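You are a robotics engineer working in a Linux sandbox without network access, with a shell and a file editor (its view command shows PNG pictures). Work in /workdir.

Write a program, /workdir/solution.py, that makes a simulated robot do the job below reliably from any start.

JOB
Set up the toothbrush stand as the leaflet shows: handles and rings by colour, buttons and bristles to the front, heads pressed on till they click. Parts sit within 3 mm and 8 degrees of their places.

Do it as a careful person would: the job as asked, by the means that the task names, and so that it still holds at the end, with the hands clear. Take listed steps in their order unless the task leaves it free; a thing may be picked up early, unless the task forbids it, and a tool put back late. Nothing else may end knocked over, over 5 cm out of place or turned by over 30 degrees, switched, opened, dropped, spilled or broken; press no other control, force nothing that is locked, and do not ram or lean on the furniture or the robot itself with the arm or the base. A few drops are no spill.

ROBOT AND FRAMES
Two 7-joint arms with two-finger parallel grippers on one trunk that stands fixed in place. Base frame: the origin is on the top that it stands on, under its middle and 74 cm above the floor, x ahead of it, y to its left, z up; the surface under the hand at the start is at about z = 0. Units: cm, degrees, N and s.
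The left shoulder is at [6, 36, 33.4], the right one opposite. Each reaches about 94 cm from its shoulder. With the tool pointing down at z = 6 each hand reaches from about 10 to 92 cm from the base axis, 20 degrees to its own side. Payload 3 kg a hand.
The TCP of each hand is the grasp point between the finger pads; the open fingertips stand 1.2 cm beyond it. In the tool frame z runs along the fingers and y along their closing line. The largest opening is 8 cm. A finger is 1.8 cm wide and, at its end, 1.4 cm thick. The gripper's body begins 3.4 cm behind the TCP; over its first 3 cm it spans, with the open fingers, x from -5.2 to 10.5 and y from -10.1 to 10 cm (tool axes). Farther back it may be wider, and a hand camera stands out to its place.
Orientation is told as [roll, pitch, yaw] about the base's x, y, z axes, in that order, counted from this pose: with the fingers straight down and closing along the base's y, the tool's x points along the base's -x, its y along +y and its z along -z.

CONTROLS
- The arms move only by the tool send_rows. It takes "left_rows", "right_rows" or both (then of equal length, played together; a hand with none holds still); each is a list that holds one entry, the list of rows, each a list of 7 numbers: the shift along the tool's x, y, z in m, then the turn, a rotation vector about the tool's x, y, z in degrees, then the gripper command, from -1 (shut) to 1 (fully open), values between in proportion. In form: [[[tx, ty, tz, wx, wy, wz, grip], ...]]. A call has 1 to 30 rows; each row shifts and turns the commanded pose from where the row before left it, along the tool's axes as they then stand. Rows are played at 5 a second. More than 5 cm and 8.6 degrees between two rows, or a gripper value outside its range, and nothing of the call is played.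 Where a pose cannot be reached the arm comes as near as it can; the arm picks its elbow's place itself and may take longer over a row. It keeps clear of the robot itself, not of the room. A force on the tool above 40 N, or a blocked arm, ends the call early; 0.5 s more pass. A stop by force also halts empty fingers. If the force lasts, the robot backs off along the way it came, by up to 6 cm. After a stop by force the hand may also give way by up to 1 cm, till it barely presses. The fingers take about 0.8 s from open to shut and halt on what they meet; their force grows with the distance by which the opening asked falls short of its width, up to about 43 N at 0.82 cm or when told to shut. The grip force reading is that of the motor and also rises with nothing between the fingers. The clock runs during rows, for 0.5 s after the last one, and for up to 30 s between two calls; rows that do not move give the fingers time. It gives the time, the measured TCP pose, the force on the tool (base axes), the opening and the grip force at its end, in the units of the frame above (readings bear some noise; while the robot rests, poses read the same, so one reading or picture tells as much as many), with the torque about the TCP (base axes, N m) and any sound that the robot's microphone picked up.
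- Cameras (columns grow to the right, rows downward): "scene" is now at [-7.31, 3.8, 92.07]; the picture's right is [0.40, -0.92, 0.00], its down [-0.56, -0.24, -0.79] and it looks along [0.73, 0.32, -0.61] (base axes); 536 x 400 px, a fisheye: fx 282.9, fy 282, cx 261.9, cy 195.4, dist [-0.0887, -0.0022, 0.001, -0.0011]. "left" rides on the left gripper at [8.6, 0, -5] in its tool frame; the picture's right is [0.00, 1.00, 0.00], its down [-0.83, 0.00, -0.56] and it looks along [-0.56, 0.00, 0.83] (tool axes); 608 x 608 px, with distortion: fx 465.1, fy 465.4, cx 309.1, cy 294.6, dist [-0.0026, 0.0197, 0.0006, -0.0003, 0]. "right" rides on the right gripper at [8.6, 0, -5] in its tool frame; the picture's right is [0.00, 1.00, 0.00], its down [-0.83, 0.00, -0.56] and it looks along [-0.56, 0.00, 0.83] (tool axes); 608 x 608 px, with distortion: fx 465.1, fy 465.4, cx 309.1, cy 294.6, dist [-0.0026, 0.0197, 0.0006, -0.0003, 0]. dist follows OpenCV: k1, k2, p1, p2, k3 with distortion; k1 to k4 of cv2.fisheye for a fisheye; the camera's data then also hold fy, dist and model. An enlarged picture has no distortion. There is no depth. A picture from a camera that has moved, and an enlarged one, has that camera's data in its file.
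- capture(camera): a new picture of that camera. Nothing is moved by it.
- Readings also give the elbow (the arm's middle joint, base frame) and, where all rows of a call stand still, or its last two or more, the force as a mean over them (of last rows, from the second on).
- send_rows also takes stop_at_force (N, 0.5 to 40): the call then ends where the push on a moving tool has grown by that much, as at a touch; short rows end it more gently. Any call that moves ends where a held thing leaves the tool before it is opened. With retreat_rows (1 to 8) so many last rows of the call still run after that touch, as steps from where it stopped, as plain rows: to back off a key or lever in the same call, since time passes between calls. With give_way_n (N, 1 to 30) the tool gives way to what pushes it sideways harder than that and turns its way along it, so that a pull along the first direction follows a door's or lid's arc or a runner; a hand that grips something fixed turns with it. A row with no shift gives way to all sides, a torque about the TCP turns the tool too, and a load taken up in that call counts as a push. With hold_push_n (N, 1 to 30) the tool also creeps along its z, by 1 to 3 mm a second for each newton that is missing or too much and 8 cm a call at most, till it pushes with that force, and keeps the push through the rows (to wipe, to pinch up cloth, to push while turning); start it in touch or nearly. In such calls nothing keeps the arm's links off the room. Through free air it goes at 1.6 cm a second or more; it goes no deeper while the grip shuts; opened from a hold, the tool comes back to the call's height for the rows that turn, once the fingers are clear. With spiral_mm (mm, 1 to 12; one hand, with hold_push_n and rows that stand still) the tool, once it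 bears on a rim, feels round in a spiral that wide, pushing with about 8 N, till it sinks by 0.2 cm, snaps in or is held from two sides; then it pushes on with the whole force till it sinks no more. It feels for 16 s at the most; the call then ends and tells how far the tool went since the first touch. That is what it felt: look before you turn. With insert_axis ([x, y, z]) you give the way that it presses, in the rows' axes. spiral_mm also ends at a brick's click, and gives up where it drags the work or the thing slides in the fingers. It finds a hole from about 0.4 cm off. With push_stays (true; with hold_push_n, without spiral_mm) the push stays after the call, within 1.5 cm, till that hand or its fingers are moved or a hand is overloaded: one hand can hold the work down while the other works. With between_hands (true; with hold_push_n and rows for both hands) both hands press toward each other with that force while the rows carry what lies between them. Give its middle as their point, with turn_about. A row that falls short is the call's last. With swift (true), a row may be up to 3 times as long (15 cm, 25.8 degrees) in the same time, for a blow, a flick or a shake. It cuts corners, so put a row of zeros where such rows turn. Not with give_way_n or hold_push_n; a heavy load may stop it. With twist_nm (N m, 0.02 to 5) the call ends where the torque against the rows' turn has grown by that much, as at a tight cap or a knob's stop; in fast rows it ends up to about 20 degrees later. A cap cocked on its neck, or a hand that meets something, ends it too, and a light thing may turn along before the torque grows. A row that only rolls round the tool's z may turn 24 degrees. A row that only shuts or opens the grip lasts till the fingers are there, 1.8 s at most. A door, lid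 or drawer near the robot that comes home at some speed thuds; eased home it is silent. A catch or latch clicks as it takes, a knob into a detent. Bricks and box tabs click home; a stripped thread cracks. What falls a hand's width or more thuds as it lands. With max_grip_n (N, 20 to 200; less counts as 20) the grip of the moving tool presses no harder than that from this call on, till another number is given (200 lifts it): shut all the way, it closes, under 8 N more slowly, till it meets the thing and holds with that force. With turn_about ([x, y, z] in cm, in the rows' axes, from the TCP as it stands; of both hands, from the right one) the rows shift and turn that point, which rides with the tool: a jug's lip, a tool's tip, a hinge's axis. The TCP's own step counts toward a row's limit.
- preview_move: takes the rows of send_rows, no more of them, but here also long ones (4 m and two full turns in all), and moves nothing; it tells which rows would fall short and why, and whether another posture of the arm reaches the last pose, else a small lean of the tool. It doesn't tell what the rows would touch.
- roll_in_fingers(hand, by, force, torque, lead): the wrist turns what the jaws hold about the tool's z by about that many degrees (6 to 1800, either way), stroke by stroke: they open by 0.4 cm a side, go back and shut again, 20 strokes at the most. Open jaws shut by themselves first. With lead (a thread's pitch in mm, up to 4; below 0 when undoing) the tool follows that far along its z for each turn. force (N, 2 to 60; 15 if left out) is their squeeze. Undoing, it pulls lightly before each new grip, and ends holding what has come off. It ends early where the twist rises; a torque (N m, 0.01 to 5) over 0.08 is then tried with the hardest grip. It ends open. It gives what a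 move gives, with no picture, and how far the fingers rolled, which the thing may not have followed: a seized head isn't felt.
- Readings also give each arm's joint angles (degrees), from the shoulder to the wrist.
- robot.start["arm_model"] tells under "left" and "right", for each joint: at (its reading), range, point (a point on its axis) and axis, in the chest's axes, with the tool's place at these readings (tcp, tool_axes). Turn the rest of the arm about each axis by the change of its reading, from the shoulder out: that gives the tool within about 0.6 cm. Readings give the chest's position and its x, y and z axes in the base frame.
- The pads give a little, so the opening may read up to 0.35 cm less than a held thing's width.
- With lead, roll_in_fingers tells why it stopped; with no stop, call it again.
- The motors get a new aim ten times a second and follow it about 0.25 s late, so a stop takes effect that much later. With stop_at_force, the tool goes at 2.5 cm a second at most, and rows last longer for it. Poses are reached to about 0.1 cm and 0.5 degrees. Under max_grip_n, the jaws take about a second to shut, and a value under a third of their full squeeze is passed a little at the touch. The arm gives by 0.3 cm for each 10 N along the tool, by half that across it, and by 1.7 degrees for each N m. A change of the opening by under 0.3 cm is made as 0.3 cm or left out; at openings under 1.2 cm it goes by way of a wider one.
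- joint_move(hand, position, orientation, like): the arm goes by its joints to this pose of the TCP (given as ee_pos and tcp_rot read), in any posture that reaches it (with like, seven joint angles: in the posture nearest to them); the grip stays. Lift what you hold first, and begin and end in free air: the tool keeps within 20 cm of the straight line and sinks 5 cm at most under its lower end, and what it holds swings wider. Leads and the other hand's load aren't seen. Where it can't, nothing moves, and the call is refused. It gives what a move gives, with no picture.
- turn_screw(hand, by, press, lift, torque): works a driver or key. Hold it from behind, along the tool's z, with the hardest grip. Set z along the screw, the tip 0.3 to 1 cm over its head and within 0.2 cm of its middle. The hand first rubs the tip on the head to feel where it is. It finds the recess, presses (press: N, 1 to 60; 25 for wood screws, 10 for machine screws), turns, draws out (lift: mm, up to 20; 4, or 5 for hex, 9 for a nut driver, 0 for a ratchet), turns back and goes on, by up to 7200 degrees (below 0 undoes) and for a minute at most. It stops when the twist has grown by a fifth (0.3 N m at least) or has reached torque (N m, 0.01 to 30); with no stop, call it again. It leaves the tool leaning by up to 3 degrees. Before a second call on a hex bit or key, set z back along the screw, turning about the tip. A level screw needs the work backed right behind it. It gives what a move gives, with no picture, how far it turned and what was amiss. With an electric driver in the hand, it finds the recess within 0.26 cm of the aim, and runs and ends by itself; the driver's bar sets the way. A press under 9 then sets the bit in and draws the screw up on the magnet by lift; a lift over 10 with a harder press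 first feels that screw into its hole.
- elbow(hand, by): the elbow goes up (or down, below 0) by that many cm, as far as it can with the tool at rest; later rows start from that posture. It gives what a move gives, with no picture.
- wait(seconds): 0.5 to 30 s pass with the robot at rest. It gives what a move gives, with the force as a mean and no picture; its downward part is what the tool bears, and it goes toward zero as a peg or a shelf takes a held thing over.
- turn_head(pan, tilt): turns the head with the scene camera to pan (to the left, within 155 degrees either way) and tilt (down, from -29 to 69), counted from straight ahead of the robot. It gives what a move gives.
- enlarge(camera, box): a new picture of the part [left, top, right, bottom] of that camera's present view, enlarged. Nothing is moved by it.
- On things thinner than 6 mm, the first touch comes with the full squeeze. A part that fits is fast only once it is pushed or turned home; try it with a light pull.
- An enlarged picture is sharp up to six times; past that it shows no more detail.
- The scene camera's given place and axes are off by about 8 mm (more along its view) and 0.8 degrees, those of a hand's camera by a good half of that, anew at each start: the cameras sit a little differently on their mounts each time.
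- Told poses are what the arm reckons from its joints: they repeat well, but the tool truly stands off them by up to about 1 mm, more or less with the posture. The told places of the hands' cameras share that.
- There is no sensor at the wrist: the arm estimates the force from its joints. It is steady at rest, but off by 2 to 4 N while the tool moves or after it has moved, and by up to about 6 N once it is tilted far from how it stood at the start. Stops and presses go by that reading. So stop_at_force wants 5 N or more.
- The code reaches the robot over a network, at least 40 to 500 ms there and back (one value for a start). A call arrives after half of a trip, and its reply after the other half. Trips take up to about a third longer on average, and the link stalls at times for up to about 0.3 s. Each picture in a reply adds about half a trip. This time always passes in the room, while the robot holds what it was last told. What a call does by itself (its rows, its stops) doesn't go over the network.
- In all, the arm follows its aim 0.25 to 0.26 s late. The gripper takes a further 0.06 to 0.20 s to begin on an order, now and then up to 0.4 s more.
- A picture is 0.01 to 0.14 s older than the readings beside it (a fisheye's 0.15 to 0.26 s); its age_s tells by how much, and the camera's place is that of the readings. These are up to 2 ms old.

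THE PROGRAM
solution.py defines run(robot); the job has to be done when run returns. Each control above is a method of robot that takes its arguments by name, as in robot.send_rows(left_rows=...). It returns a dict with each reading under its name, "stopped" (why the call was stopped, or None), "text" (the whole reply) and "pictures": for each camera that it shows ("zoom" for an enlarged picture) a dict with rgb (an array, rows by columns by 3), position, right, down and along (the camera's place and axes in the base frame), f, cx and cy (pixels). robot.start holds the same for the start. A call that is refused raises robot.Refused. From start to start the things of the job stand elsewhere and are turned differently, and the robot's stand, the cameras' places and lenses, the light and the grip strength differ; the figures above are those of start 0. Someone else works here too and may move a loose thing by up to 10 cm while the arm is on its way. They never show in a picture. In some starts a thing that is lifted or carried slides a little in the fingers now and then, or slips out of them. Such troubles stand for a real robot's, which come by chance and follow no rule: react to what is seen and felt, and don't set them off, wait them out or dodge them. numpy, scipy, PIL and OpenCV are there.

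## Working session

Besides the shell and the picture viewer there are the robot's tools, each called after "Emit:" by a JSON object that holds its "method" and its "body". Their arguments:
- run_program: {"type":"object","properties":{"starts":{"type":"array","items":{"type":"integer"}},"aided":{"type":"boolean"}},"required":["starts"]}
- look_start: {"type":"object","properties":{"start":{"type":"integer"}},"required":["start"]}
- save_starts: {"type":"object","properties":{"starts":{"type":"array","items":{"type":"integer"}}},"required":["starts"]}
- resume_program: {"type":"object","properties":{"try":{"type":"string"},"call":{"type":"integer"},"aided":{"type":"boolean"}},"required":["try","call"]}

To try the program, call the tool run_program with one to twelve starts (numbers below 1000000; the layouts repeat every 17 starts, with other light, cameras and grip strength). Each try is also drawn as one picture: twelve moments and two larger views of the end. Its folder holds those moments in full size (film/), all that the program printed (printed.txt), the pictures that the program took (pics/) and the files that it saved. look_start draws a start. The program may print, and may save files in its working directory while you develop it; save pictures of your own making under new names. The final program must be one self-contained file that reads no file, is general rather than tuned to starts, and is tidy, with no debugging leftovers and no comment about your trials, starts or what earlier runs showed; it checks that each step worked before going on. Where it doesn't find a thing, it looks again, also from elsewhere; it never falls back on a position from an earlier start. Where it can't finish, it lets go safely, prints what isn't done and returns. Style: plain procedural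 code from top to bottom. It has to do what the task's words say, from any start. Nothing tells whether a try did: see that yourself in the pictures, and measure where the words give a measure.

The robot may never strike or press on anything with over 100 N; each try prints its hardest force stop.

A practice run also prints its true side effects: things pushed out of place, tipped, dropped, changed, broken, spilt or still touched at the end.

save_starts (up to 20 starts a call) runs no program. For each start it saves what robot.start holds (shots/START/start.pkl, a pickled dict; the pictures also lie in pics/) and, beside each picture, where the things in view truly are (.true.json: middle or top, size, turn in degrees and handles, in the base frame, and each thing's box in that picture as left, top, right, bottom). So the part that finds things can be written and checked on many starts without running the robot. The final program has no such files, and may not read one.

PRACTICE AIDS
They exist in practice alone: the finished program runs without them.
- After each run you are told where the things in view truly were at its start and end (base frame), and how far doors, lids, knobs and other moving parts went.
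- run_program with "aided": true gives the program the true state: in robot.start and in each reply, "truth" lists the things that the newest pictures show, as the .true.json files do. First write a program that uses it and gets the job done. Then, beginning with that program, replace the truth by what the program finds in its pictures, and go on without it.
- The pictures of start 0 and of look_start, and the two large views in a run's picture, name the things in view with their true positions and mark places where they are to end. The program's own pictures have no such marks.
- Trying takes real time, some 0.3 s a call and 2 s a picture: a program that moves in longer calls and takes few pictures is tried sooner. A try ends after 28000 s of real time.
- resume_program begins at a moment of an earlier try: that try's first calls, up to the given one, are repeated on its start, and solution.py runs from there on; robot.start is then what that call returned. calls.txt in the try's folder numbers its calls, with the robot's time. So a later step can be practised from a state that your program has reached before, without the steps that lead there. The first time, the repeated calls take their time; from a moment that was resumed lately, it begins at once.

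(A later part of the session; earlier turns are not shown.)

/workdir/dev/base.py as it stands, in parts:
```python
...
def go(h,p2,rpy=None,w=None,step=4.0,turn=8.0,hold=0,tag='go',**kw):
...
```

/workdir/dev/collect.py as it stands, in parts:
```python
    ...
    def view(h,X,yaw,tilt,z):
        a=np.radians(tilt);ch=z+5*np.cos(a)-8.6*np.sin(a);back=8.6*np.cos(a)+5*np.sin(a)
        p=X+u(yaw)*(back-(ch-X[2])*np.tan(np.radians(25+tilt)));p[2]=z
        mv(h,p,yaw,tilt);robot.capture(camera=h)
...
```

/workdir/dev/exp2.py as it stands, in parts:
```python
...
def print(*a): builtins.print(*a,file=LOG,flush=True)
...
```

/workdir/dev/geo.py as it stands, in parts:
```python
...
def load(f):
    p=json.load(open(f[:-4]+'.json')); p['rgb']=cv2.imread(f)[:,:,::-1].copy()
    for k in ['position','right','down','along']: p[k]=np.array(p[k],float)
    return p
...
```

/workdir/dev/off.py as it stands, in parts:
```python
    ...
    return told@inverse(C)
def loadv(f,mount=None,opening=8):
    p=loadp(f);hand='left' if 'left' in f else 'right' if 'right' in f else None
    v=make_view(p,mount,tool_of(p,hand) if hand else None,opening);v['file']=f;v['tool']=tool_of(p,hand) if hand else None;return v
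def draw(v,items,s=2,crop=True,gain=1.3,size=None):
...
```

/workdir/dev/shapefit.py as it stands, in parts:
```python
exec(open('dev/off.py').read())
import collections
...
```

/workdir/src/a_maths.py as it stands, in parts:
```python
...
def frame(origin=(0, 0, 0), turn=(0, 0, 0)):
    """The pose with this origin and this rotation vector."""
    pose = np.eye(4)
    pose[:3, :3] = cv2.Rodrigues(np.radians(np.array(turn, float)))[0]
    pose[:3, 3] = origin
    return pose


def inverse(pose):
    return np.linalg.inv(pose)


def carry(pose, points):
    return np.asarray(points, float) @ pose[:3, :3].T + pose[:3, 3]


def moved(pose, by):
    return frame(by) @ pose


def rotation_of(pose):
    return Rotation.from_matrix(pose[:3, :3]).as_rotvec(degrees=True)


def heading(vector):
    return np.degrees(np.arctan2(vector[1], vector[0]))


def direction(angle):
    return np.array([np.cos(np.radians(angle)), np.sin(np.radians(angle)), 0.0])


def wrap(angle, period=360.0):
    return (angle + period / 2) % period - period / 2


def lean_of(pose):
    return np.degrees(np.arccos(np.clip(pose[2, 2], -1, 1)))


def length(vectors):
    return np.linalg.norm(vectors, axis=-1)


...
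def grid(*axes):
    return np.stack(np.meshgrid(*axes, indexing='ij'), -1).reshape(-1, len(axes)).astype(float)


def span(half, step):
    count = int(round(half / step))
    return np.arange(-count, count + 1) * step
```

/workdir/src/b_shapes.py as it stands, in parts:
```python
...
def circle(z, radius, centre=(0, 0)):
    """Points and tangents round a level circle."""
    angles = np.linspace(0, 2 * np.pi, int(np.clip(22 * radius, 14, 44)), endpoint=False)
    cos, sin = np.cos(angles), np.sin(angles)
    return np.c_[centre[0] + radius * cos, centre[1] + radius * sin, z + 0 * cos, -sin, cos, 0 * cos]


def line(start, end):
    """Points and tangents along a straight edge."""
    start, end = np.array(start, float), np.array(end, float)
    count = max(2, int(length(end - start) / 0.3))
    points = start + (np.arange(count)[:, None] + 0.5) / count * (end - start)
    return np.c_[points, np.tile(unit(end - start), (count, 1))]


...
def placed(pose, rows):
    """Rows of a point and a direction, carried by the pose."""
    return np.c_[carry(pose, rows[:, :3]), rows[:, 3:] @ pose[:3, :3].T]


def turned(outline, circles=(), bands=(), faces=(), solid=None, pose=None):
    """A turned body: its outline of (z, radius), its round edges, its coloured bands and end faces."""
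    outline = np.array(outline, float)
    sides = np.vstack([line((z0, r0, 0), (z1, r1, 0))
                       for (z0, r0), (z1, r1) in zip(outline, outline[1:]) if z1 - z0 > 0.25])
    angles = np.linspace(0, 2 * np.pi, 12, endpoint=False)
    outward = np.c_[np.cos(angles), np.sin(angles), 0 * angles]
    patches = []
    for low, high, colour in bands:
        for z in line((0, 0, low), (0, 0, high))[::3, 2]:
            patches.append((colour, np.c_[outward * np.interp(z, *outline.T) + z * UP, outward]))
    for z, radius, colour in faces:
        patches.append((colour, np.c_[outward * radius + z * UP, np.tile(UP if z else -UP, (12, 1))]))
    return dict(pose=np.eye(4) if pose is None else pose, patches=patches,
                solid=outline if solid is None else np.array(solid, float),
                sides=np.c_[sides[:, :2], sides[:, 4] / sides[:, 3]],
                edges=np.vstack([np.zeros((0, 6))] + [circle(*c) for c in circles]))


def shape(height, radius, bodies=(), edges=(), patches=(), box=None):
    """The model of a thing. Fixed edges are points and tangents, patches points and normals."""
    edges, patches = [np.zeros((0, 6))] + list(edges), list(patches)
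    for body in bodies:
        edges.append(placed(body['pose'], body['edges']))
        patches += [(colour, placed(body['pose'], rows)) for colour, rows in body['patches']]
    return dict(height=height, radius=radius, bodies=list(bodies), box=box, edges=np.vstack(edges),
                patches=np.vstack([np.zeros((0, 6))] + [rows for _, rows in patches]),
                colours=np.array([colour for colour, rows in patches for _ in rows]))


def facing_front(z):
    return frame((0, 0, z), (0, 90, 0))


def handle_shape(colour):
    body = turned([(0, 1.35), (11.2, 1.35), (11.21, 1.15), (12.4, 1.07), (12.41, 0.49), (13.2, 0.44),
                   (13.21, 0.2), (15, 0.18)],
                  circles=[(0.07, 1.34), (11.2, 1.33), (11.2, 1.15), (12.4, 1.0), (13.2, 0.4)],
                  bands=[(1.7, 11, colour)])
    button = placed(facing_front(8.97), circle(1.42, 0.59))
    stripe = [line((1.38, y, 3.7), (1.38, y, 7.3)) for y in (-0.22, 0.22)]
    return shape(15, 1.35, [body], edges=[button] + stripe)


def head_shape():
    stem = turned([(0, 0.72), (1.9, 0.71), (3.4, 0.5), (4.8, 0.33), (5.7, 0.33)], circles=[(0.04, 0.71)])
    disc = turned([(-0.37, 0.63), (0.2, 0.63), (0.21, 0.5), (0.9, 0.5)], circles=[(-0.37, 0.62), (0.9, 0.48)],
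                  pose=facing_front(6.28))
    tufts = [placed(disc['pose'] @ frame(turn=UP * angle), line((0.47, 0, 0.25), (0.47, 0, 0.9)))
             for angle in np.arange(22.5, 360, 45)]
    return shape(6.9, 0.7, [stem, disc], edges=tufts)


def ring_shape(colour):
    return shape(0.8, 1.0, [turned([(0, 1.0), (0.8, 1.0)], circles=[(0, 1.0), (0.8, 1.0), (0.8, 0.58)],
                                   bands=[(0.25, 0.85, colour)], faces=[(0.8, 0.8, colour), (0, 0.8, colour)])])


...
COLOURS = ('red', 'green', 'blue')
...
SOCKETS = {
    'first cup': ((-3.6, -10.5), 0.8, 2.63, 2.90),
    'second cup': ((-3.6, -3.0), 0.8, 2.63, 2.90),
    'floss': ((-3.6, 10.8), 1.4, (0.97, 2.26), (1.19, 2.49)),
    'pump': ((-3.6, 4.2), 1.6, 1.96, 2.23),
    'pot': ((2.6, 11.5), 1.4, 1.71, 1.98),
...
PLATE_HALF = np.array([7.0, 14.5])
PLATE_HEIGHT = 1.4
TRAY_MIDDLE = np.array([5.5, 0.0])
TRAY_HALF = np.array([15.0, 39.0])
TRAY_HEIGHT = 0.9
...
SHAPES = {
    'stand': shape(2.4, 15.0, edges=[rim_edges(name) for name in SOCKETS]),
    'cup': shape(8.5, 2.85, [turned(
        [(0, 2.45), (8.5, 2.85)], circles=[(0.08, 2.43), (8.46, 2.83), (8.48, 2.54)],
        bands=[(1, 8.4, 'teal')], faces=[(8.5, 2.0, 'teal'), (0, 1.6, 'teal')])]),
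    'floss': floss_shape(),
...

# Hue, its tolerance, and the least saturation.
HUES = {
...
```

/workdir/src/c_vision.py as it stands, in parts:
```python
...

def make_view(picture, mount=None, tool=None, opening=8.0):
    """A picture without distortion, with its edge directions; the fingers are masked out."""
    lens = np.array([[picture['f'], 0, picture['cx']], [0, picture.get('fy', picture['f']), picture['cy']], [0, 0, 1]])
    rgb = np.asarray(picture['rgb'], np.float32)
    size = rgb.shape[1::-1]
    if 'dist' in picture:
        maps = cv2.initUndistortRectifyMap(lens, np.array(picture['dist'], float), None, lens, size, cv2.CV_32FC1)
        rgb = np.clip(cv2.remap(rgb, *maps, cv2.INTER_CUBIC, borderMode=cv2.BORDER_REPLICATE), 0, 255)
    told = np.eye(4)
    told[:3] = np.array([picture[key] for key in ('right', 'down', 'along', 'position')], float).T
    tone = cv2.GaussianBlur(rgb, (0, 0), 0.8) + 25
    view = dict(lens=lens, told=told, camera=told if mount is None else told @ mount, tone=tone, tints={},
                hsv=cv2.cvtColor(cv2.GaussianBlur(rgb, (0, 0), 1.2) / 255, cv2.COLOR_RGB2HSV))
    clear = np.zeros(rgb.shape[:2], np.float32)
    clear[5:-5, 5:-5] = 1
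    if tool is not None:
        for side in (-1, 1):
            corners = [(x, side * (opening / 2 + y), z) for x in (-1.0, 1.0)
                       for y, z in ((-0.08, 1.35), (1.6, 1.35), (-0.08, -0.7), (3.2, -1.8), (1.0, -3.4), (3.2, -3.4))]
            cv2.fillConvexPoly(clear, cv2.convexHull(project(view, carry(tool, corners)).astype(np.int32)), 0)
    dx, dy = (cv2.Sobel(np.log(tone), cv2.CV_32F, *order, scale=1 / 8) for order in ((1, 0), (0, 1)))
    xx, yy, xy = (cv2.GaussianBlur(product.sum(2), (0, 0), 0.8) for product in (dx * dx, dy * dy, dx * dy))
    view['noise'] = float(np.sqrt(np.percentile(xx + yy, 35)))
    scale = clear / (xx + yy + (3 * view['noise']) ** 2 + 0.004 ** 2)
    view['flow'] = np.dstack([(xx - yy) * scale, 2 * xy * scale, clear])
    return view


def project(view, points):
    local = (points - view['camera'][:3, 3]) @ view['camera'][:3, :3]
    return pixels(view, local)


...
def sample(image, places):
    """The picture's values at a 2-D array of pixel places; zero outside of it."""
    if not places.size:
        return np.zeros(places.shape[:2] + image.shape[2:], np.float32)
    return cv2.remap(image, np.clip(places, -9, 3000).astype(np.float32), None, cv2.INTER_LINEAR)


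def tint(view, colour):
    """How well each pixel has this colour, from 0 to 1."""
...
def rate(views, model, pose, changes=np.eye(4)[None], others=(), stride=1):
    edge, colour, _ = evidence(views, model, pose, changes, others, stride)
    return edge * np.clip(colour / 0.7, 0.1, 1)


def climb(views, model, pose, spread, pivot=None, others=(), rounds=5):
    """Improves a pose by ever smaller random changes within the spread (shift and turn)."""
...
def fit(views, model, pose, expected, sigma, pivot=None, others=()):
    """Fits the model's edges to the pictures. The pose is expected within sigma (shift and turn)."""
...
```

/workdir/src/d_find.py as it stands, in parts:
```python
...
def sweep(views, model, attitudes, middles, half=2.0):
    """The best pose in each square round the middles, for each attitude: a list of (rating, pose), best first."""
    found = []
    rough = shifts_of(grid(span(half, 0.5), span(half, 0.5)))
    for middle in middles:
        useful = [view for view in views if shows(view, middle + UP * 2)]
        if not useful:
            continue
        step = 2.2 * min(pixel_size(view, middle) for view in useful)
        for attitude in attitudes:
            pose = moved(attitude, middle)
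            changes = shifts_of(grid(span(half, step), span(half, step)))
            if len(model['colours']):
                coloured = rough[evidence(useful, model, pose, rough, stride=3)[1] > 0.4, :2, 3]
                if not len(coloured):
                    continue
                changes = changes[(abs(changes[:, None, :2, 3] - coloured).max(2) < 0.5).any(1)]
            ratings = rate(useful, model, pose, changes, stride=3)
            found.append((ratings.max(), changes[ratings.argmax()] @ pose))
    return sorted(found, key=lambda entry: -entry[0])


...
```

```bash
cd /workdir; python -c "
import pickle;d=pickle.load(open('shots/14/start.pkl','rb'))
print(d.keys());print(d['arm_model']);print({k:v for k,v in d.items() if k not in('arm_model','pictures','text')});print(d['pictures']['left'].keys(), type(d['pictures']['left']['dist']))
"; grep -rh -i "short\|in reach" runs/00[3-7]*/printed.txt runs/00[3-7]*/log.txt 2>/dev/null | cut -c1-400 | sort | uniq | head -8; grep -A3 "== head" runs/010_start1701/log.txt | head; grep "press\|down" runs/010_start1701/log.txt | cut -c1-260 | tail -12
```

```text
dict_keys(['stopped', 'text', 'clock', 'left_ee_pos', 'left_tcp_rot', 'left_force', 'left_moment', 'left_grip_width', 'left_grasp_force', 'left_joint angles', 'left_elbow', 'right_ee_pos', 'right_tcp_rot', 'right_force', 'right_moment', 'right_grip_width', 'right_grasp_force', 'right_joint angles', 'right_elbow', 'chest position', 'chest axes', 'head pan, tilt', 'pictures', 'arm_model'])
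{'left': {'at': [8.85, -1.72, 5.0, 121.71, 0.16, 60.01, 13.74], 'range': [[-164.0, 164.0], [-99.0, 99.0], [-164.0, 164.0], [6.0, 174.0], [-164.0, 164.0], [-33.0, 179.0], [-209.0, 119.0]], 'point': [[6.0, 36.0, 0.0], [6.0, 36.0, 0.0], [5.06, 36.15, 31.59], [13.07, 34.17, 31.84], [49.37, 25.26, 19.79], [49.37, 25.26, 19.79], [57.92, 23.16, 9.08]], 'axis': [[0.0, 0.0, -1.0], [0.1539, 0.9881, 0.0], [0.0297, -0.0046, -0.9995], [0.2393, 0.9709, 0.0026], [-0.8412, 0.206, 0.4999], [0.238, 0.9713, 0.0001], [0.0001, -0.0002, 1.0]], 'slides': [False, False, False, False, False, False, False], 'tcp': [57.92, 23.16, -0.92], 'tool_axes': [[-1.0, 0.0004, 0.0001], [0.0004, 1.0, 0.0002], [-0.0001, 0.0002, -1.0]]}, 'right': {'at': [-0.46, -11.52, 3.78, 141.71, 1.01, 49.79, 2.67], 'range': [[-164.0, 164.0], [-99.0, 99.0], [-164.0, 164.0], [6.0, 174.0], [-164.0, 164.0], [-33.0, 179.0], [-209.0, 119.0]], 'point': [[6.0, -36.0, 0.0], [6.0, -36.0, 0.0], [-0.31, -35.95, 30.97], [7.76, -35.47, 32.61], [42.37, -33.76, 14.12], [42.37, -33.76, 14.12], [51.16, -33.35, 3.42]], 'axis': [[0.0, 0.0, 1.0], [0.0081, 1.0, 0.0], [-0.1997, 0.0016, 0.9799], [-0.0565, 0.9983, -0.0132], [0.7629, 0.0347, -0.6456], [-0.0451, 0.999, 0.0003], [-0.0001, 0.0003, -1.0]], 'slides': [False, False, False, False, False, False, False], 'tcp': [51.16, -33.35, -6.58], 'tool_axes': [[-1.0, 0.0014, 0.0001], [0.0014, 1.0, 0.0003], [-0.0001, 0.0003, -1.0]]}}
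{'stopped': None, 'clock': 0.0, 'left_ee_pos': [57.94, 23.14, 32.48], 'left_tcp_rot': [0.0, 0.0, 0.0], 'left_force': [0.1, 0.0, -0.3], 'left_moment': [0.0, 0.01, -0.02], 'left_grip_width': 7.99, 'left_grasp_force': 0.0, 'left_joint angles': [8.9, -1.7, 5.0, 121.7, 0.2, 60.0, 13.7], 'left_elbow': [13.1, 34.18, 65.2], 'right_ee_pos': [51.14, -33.34, 26.8], 'right_tcp_rot': [0.0, 0.0, -0.1], 'right_force': [0.0, 0.0, 0.1], 'right_moment': [-0.01, 0.0, 0.01], 'right_grip_width': 7.99, 'right_grasp_force': 0.1, 'right_joint angles': [-0.5, -11.5, 3.8, 141.7, 1.0, 49.8, 2.7], 'right_elbow': [7.79, -35.51, 66.0], 'chest position': [-0.0, 0.0, 33.41], 'chest axes': [[1.0, -0.0002, 0.0], [0.0002, 1.0, 0.0], [0.0, 0.0, 1.0]], 'head pan, tilt': [23.5, 63.8]}
dict_keys(['position', 'right', 'down', 'along', 'f', 'cx', 'cy', 'fy', 'dist', 'model', 'age_s', 'rgb']) <class 'numpy.ndarray'>
{'stopped': None, 'text': 'every row is in reach', 'every row is in reach': '', 'pictures': {}}
{'stopped': None, 'text': 'right hand would fall short: row 1, 2, 3 (row 1: the arm would meet the other arm; short by 3.2 cm and 0.0 degrees; no clear posture reaches the last pose from here)', 'right hand would fall short': 'row 1, 2, 3 (row 1: the arm would meet the other arm; short by 3.2 cm and 0.0 degrees; no clear posture reaches the last pose from here)', 'pictures': {}}
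== head 274.6
    pre NOT SEEN
grip r [51.6, -18.0, 4.8] err [0.01, -0.02, 0.01] [0.3, 0.1, -0.3] F [-1.3, 0.4, 1.6] w 1.12 35.0 j [23, 23, -1, 138, 2, 19, -160]  283.2 
hover r [48.7, -8.98, 22.2] err [-0.03, -0.03, -0.02] [0.1, 0.1, 0.2] F [-0.7, 0.0, 1.2] w 1.12 35.1 j [26, 2, 6, 134, 0, 44, -148]  289.8 
--
== head 299.3
    pre NOT SEEN
grip r [51.6, -24.5, 4.8] err [0.08, 0.04, -0.03] [0.1, -0.0, -0.4] F [-2.4, -0.6, 2.9] w 1.12 35.2 j [16, 21, -1, 142, 2, 17, -167]  308.1 
hover r [48.7, -2.98, 22.2] err [0.05, -0.01, 0.0] [0.1, -0.0, -0.4] F [-0.9, -1.1, 0.4] w 1.12 35.4 j [25, 7, 12, 127, -2, 46, -141]  315.4 
--
down r [48.7, -8.98, 16.05] err [0.0, 0.03, -0.04] [-0.1, 0.1, 0.1] F [-2.9, 0.9, 3.1] w 1.94 35.0 j [25, 9, 7, 136, -2, 35, -146]  227.7 
down r [48.7, 3.02, 16.05] err [0.01, -0.07, 0.03] [0.1, -0.1, -0.1] F [-2.0, 0.3, 3.2] w 1.94 34.9 j [35, 19, 8, 121, -4, 40, -135]  249.2 
down r [48.7, -2.98, 16.05] err [0.05, 0.05, 0.01] [0.1, -0.1, -0.1] F [-1.0, -1.7, 1.9] w 1.94 34.9 j [31, 13, 6, 129, -2, 37, -141]  271.9 
down r [48.7, -8.98, 19.7] err [0.06, -0.03, 0.73] [0.1, 0.1, 0.2] F [-2.4, 0.5, 0.9] w 1.12 34.6 j [26, 4, 6, 135, 0, 42, -148] stopped in row 9 (right hand): the force on the tool changed by as much as was asked; the commanded pose now lies on the row's line
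press r [48.76, -9.01, 20.43] err [0.16, 0.17, -1.07] [0.2, -0.8, -0.1] F [-2.8, -0.5, 26.3] w 1.12 35.1 j [26, 5, 6, 136, -1, 39, -147]  296.1 ['heard: snap']
down r [48.7, -2.98, 19.7] err [0.08, 0.02, 0.83] [0.1, 0.1, -0.4] F [-1.6, 1.2, 0.1] w 1.12 34.9 j [25, 9, 12, 128, -2, 44, -140] stopped in row 8 (right hand): the force on the tool changed by as much as was asked; the commanded pose now lies on the row's li
press r [48.78, -2.96, 20.53] err [0.21, 0.18, -1.17] [0.3, -0.8, 0.1] F [-2.2, -0.8, 27.9] w 1.12 34.9 j [25, 10, 12, 128, -3, 41, -140]  321.5 ['heard: snap']
down r [48.7, 3.02, 19.7] err [0.02, 0.03, 0.36] [0.0, -0.4, 0.3] F [-3.4, -1.2, 5.9] w 1.12 34.9 j [26, 15, 17, 120, -6, 45, -133]  344.8 
press r [48.7, 3.02, 19.7] err [0.26, 0.16, -0.31] [0.2, -0.8, 0.3] F [-3.9, -0.3, 27.4] w 1.1 35.1 j [26, 16, 17, 120, -7, 44, -133]  348.5 ['heard: snap']
down l [48.7, -8.98, 22.8] err [0.08, 0.04, 0.08] [-0.0, -0.2, -0.3] F [0.5, 0.8, 0.8] w 2.83 35.3 j [24, 20, 24, 109, -10, 52, -127]  380.6 
down l [48.7, -2.98, 22.8] err [0.08, 0.04, 0.13] [-0.0, -0.3, -0.3] F [0.2, 1.8, -0.3] w 2.83 35.3 j [21, 13, 22, 119, -7, 49, -133]  409.4 
down l [48.7, 3.02, 22.8] err [0.08, 0.04, 0.15] [-0.0, -0.3, -0.3] F [-0.1, -0.1, -0.1] w 2.83 35.1 j [17, 6, 21, 127, -3, 46, -140]  438.2 
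```

```bash
cd /workdir; python - <<'EOF'
s=open('src/b_shapes.py').read()
a=s.index("# Hue, its tolerance")
s=s[:a]+'''# A handle's button and stripe, and a head's top, which tell where their fronts are.
FRONTS = {'handle': shape(15, 1.35, edges=handle_marks()),
          'head': shape(6.9, 0.7, SHAPES['head']['bodies'][1:], edges=head_tufts())}

# Hue, its tolerance, and the least saturation, in a picture where the plate has PLATE_TINT.
HUES = {
    'red': (4, 12, 0.36), 'orange': (25, 9, 0.58), 'yellow': (48, 11, 0.52), 'green': (122, 28, 0.24),
    'teal': (174, 18, 0.27), 'blue': (218, 15, 0.24), 'purple': (272, 26, 0.25), 'pink': (347, 15, 0.22),
}
PLATE_TINT = np.array([1.066, 1.016, 0.918])

# For each kind: heights at which it may be gripped (the best first), its width there, how far it
# slides into or onto its place, and the height of that place on the handle that carries it.
KINDS = {
    'cup': dict(grips=(7.0, 7.6), width=5.65, entry=0.8),
    'floss': dict(grips=(3.6, 4.2), width=4.2, entry=1.4),
    'pump': dict(grips=(10.9,), width=3.6, entry=1.6),
    'pot': dict(grips=(5.3, 5.9), width=3.2, entry=1.4),
    'timer': dict(grips=(7.6, 8.1), width=2.1, entry=1.6),
    'handle': dict(grips=(11.85,), width=2.7, entry=2.4),
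    'ring': dict(grips=(1.35,), width=2.0, entry=2.6, seat=12.4),
    'head': dict(grips=(3.9,), width=1.25, entry=1.8, seat=13.2),
    'cover': dict(grips=(8.4, 9.3), width=2.9, entry=8.9, seat=11.2),
}

# The leaflet's steps: the part's kind and the socket that it goes into or above.
STEPS = ([('cup', 'first cup'), ('cup', 'second cup')]
         + [(kind, kind) for kind in ('floss', 'pump', 'pot', 'timer')]
         + [(kind, colour) for kind in ('handle', 'ring', 'head', 'cover') for colour in COLOURS])


'''
s=s.replace('''def handle_shape(colour):''','''def handle_marks():
    return [placed(facing_front(8.97), circle(1.42, 0.59)),
            line((1.38, -0.22, 3.7), (1.38, -0.22, 7.3)), line((1.38, 0.22, 3.7), (1.38, 0.22, 7.3))]


def handle_shape(colour):''')
a=s.index("    button = placed(");b=s.index("def head_shape")
s=s[:a]+'''    return shape(15, 1.35, [body], edges=handle_marks())


def head_tufts():
    return [placed(facing_front(6.28) @ frame(turn=UP * angle), line((0.47, 0, 0.25), (0.47, 0, 0.9)))
            for angle in np.arange(22.5, 360, 45)]


'''+s[b:]
a=s.index("    tufts = [placed(disc");b=s.index("def ring_shape")
s=s[:a]+"    return shape(6.9, 0.7, [stem, disc], edges=head_tufts())\n\n\n"+s[b:]
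s=s.replace('''    edges, patches = [np.zeros((0, 6))] + list(edges), list(patches)
    for body in bodies:
''','''    edges, patches, discs = [np.zeros((0, 6))] + list(edges), list(patches), [np.zeros((0, 4))]
    if box is not None:
        discs.append(grid([0], (-1.3, 0, 1.3), np.linspace(0, height, 5), [0.9]))
    for body in bodies:
        heights, radii = body['outline'].T
        levels = np.union1d(heights, np.arange(heights[0], heights[-1], 1.5))
        discs.append(np.c_[carry(body['pose'], levels[:, None] * UP), np.interp(levels, heights, radii)])
''')
s=s.replace("box=box, edges=np.vstack(edges),","box=box,\n                edges=np.vstack(edges), discs=np.vstack(discs),")
s=s.replace("pose, patches=patches,\n","pose, patches=patches, outline=outline,\n")
s=s.replace('''Fixed edges are points and tangents, patches points and normals."""''','''Edges are points with tangents, patches points with normals, discs points with radii."""''')
open('src/b_shapes.py','w').write(s)
s=open('src/c_vision.py').read()
s=s.replace("def make_view(picture, mount=None, tool=None, opening=8.0):","def make_view(picture, mount=None, balance=1.0, tool=None, opening=8.0):")
s=s.replace("hsv=cv2.cvtColor(cv2.GaussianBlur(rgb, (0, 0), 1.2) / 255, cv2.COLOR_RGB2HSV))","hsv=cv2.cvtColor(cv2.GaussianBlur(rgb, (0, 0), 1.2) * np.float32(balance) / 255, cv2.COLOR_RGB2HSV))")
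s=s.replace("np.clip(colour / 0.7, 0.1, 1)","np.clip(colour / 0.5, 0.1, 1)")
open('src/c_vision.py','w').write(s)
s=open('dev/off.py').read()
s=s.replace("def loadv(f,mount=None,opening=8):","def loadv(f,mount=None,opening=8,bal=1.0):").replace("make_view(p,mount,tool_of","make_view(p,mount,bal,tool_of")
open('dev/off.py','w').write(s)
s=open('src/d_find.py').read()
s=s.replace("stride=3)[1] > 0.4","stride=3)[1] > 0.3")
s+='''def white_balance(views, stand):
    """The gains that give the stand's plate its usual tint."""
    points = carry(stand, grid([-0.1], (-8, -2, 2.5, 8.5), [0]))
    colours = np.vstack([sample(view['tone'], project(view, points)[None])[0] - 25 for view in views])
    plate = np.median(colours[colours.min(1) > 0], axis=0)
    return PLATE_TINT * plate.mean() / plate


def locate(views, model, expected, tight, loose, pivot=None, others=()):
    """The model's pose and rating: within the tight spread of the expected pose, unless the loose one fits better."""
    results = []
    for spread, rounds in ((np.array(tight), 4), (np.array(loose), 7)):
        pose = climb(views, model, expected, 2 * spread, pivot, others, rounds)
        pose = fit(views, model, pose, expected, spread, pivot, others)
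        results.append((pose, rate(views, model, pose, others=others)[0]))
    return results[int(results[1][1] > results[0][1] + 0.06)]


def find_front(views, kind, model, pose, others=()):
    """Turns the pose about its axis till the button or the bristles match; gives it with their rating."""
    others = list(others) + [(model, pose)] * (kind == 'handle')
    for angles in (span(180, 3), span(3, 0.5)):
        poses = [pose @ frame(turn=UP * angle) for angle in angles]
        ratings = [rate(views, FRONTS[kind], each, others=others)[0] for each in poses]
        pose = poses[int(np.argmax(ratings))]
    return pose, max(ratings)


'''
open('src/d_find.py','w').write(s)
EOF
cat > src/e_arms.py <<'EOF'
# ------------------------------------------------------------------ the arms

HANDS = {'left': 1, 'right': -1}
FLIP = frame(turn=(180, 0, 0))


def tool_pose(job, hand):
    turn = Rotation.from_euler('xyz', job['reading'][hand + '_tcp_rot'], degrees=True).as_rotvec(degrees=True)
    return frame(job['reading'][hand + '_ee_pos'], turn) @ frame(turn=(0, 180, 0))


def opening_of(job, hand):
    return job['reading'][hand + '_grip_width']


def attitude(side, tilt=0.0, origin=(0, 0, 0)):
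    """The tool pointing down, its camera toward the heading side and lowered by tilt."""
    return frame(origin, UP * side) @ frame(turn=(0, tilt, 0)) @ FLIP


def bearing(hand, point):
    """The heading of a point from the hand's shoulder."""
    return heading(np.asarray(point)[:2] - (6, 36 * HANDS[hand]))


def split_turn(hand, pose):
    """The camera's side, unwound as the wrist has to take it; the tool's lean; the wrist's rough angle."""
    level = pose @ FLIP
    side = heading((level[0, 0] + level[1, 1], level[1, 0] - level[0, 1]))
    wrist = wrap(HANDS[hand] * (side - 180 - bearing(hand, pose[:3, 3])) + 45) - 45
    lean = rotation_of(frame(turn=-UP * side) @ level)
    return bearing(hand, pose[:3, 3]) + 180 + HANDS[hand] * wrist, lean, wrist


def path(hand, start, end, step, turn=8.0):
    """Poses along the straight way from start to end, turning the way round that the wrist can go."""
    (side, lean, _), (end_side, end_lean, _) = split_turn(hand, start), split_turn(hand, end)
    count = max(length(end[:3, 3] - start[:3, 3]) / step, (abs(end_side - side) + length(end_lean - lean)) / turn)
    return [frame(start[:3, 3] + share * (end[:3, 3] - start[:3, 3]), UP * (side + share * (end_side - side)))
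            @ frame(turn=lean + share * (end_lean - lean)) @ FLIP
            for share in np.linspace(0, 1, int(count) + 2)[1:]]


def rows_along(start, poses, opening):
    steps = [inverse(before) @ after for before, after in zip([start] + poses, poses)]
    grip = float(np.clip(opening / 4 - 1, -1, 1))
    return [[*(step[:3, 3] / 100).tolist(), *rotation_of(step).tolist(), grip] for step in steps]


def play(job, hand, poses, **options):
    """Leads the hand through the poses. Gives None, or why it was stopped."""
    rows = rows_along(job['aim'][hand], poses, job['opening'][hand])
    job['aim'][hand] = poses[-1]
    for first in range(0, len(rows), 30):
        job['reading'] = job['robot'].send_rows(**{hand + '_rows': [rows[first:first + 30]]}, **options)
        job['heard'] += str(job['reading'].get('heard', ''))
        if job['reading']['stopped']:
            job['aim'][hand] = tool_pose(job, hand)
            return job['reading']['stopped']
    return None


def move(job, hand, target, step=4.0, **options):
    """Moves the tool straight to the target and lets it settle. Gives None, or why it was stopped."""
    return play(job, hand, path(hand, job['aim'][hand], target, step) + [target], **options)


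def move_exactly(job, hand, target, step=4.0):
    """As move, in free air, and again from where the tool truly is if it ends beside the target."""
    for _ in range(3):
        stopped = move(job, hand, target, step)
        miss = inverse(target) @ tool_pose(job, hand)
        if stopped or (length(miss[:3, 3]) < 0.13 and length(rotation_of(miss)) < 0.7):
            return stopped
        job['aim'][hand] = tool_pose(job, hand)
    return 'the pose was not reached' if length(miss[:3, 3]) > 0.4 else None


def set_fingers(job, hand, opening):
    job['opening'][hand] = min(opening, 8.0)
    return play(job, hand, [job['aim'][hand]] * 3)


def look(job, hand):
    picture = job['robot'].capture(camera=hand)['pictures'][hand]
    return make_view(picture, job['mount'].get(hand), job['balance'].get(hand, 1.0),
                     tool_pose(job, hand), opening_of(job, hand))


def posture(job, hand, pose):
    """The joints' places in the base frame for this pose of the tool, or None if it is near a joint's limit."""
    model, reading = job['robot'].start['arm_model'][hand], job['reading']
    chest, tool = frame(reading['chest position']), frame(model['tcp'])
    chest[:3, :3], tool[:3, :3] = np.transpose(reading['chest axes']), np.transpose(model['tool_axes'])
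    joints = np.array(model['at'])
    joints[0] -= HANDS[hand] * (bearing(hand, pose[:3, 3]) - bearing(hand, model['tcp']))
    joints[6] = split_turn(hand, pose)[2]
    for _ in range(40):
        chain, points, axes = chest, [], []
        for point, axis, angle in zip(np.array(model['point']), np.array(model['axis']), joints - model['at']):
            points.append(carry(chain, point))
            axes.append(chain[:3, :3] @ axis)
            chain = chain @ frame(point, axis * angle) @ frame(-point)
        now = chain @ tool
        miss = np.r_[pose[:3, 3] - now[:3, 3], 30 * np.radians(rotation_of(pose @ inverse(now)))]
        if length(miss) < 0.2:
            low, high = np.transpose(model['range'])
            room = np.minimum(joints - low, high - joints)
            return np.array(points) if (room > (10, 10, 10, 14, 10, 10, 24)).all() else None
        slopes = np.c_[np.cross(axes, now[:3, 3] - points), 30 * np.array(axes)].T
        step = np.linalg.solve(slopes.T @ slopes + np.diag((9, 9, 900, 9, 9, 9, 9)), slopes.T @ miss)
        joints += np.degrees(step) * min(1, 0.3 / abs(step).max())
    return None


def in_reach(job, hand, stations):
    """Whether the robot finds that the hand can go through these poses, from where it is."""
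    poses = [job['aim'][hand]]
    for station in stations:
        poses += path(hand, poses[-1], station, 25, 45)
    rows = rows_along(poses[0], poses[1:31], job['opening'][hand])
    return 'short' not in job['robot'].preview_move(**{hand + '_rows': [rows]})['text']


# ------------------------------------------------------------------ keeping clear

def hand_points(opening):
    """Points on the gripper and its camera, in the tool's frame."""
    finger = [(x, opening / 2 + y, z) for x in (-0.9, 0, 0.9)
              for y, z in ((0, 1.25), (0.7, 1.25), (1.4, 1.25), (1.5, -0.4), (2.1, -1.2), (2.7, -2))]
    return np.vstack([finger, np.multiply(finger, (1, -1, 1)),
                      grid(span(1.9, 0.95), span(10.1, 1.01), [-3.4]),
                      grid((-2.45, 2.45), span(10.1, 1.01), [-5.7]), grid((-3, 3), span(10.1, 1.01), [-8]),
                      grid((-5.2, -4, -2.8), span(1.7, 0.85), (-4.2, -8.2)),
                      grid((7.3, 8.5, 9.7, 11), span(1.7, 0.85), (-4.7, -8.3)),
                      grid((3, 4, 5, 6), span(1.7, 0.85), [-7]),
                      circle(-11, 4.6)[:, :3], circle(-16, 4.6)[:, :3]])


def columns_of(model, pose):
    """Upright columns (x, y, top, radius) that hold the thing."""
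    centres, radii = carry(pose, model['discs'][:, :3]), model['discs'][:, 3]
    return np.c_[centres[:, :2], centres[:, 2] + radii * np.sin(np.radians(lean_of(pose))), radii]


def obstacles(job, without=None):
    """Columns for the stand's sockets, the tray's holders and every part but one."""
    sockets = [(*carry(job['stand'], (*centre, z)), np.max(outer)) for centre, z, _, outer in SOCKETS.values()]
    return np.vstack(sockets + job['holders'] + [columns_of(*each) for each in things(job, without)])


def things(job, *without):
    """Model and pose of each part whose place is known."""
    return [(part['model'], part['pose']) for part in job['parts']
            if part['pose'] is not None and not any(part is each for each in without)]


def floor_level(stand, points):
    """The height of the plate, the tray or the table under the points."""
    local = carry(inverse(stand), points)[..., :2]
    return (stand[2, 3] - PLATE_HEIGHT * (abs(local) > PLATE_HALF).any(-1)
            - TRAY_HEIGHT * (abs(local - TRAY_MIDDLE) > TRAY_HALF).any(-1))


def clearance(job, points, columns):
    """How far the points keep from the columns, and from whatever may stand round the tray."""
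    beside = np.maximum(length(points[:, None, :2] - columns[:, :2]) - columns[:, 3], 0)
    above = np.maximum(points[:, None, 2] - columns[:, 2], 0)
    outside = (abs(carry(inverse(job['stand']), points)[:, :2] - TRAY_MIDDLE) - TRAY_HALF).max(1)
    surround = np.maximum((points[:, 2] - 2.5 * (outside - 4)) / 2.7, points[:, 2] - 27)
    return min(np.hypot(beside, above).min(), surround.min())


def travel(job, hand, target, load=None):
    """Goes up, across above everything on the way, and down to the target. A load is a part in the hand."""
    start, points, margin = job['aim'][hand], hand_points(opening_of(job, hand)), 2.5
    if load is not None:
        discs = load['model']['discs']
        rims = np.vstack([discs[:, :3] + discs[:, 3:] * direction(angle) for angle in range(0, 360, 45)])
        points, margin = np.vstack([points, carry(load['held'], rims)]), 2.0
    columns = obstacles(job, load)
    for level in np.arange(max(start[2, 3], target[2, 3]), 48, 1.0):
        leave, arrive = (moved(pose, UP * (level - pose[2, 3])) for pose in (start, target))
        crossing = (carry(pose, points) for pose in path(hand, leave, arrive, 1.5, 10))
        if all(min(clearance(job, each, columns), each[:, 2].min() - job['stand'][2, 3]) > margin for each in crossing):
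            break
    step = 4.5 if load is None else 3.0
    for station in (leave, arrive):
        if not np.allclose(station, job['aim'][hand], atol=0.01) and not np.allclose(station, target, atol=0.01):
            stopped = move(job, hand, station, step)
            if stopped:
                return stopped
    return move_exactly(job, hand, target, step)


def park(job, hand):
    """Lifts the hand and takes it out to its own side."""
    aim = job['aim'][hand]
    place = np.array([38, 60 * HANDS[hand], 40])
    if length(aim[:3, 3] - place) > 1:
        wrist = np.clip(split_turn(hand, aim)[2], -130, 40)
        move(job, hand, moved(aim, UP * max(40 - aim[2, 3], 0)))
        move(job, hand, attitude(bearing(hand, place) + 180 + HANDS[hand] * wrist, 0, place))


def take_turn(job, hand):
    """Clears the way for this hand by parking the other."""
    park(job, 'right' if hand == 'left' else 'left')


def viewpoint(point, side, tilt, height):
    """The tool's pose at this height from which its camera, on that side, has the point in full view."""
    camera = carry(attitude(0, tilt, UP * height), (8.6, 0, -5))
    ahead = (camera[2] - point[2]) * np.tan(np.radians(25 + tilt)) - camera[0]
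    return attitude(side, tilt, np.r_[point[:2], height] + ahead * direction(side))


def look_at(job, hand, point, side, tilt=0.0, height=26.0):
    """A view of the point from that side, or from as near to it as the arm can go; None if it can't."""
    take_turn(job, hand)
    columns, points = obstacles(job), hand_points(opening_of(job, hand))
    for turn in (0, 20, -20, 40, -40, 60, -60):
        poses = (viewpoint(point, side + turn, tilt, level) for level in np.arange(height, height + 16, 2))
        pose = next((each for each in poses if clearance(job, carry(each, points), columns) > 2.5), None)
        if pose is not None and posture(job, hand, pose) is not None and in_reach(job, hand, [pose]):
            return None if travel(job, hand, pose) else look(job, hand)
    return None


EOF
```

```text
(no output)
```

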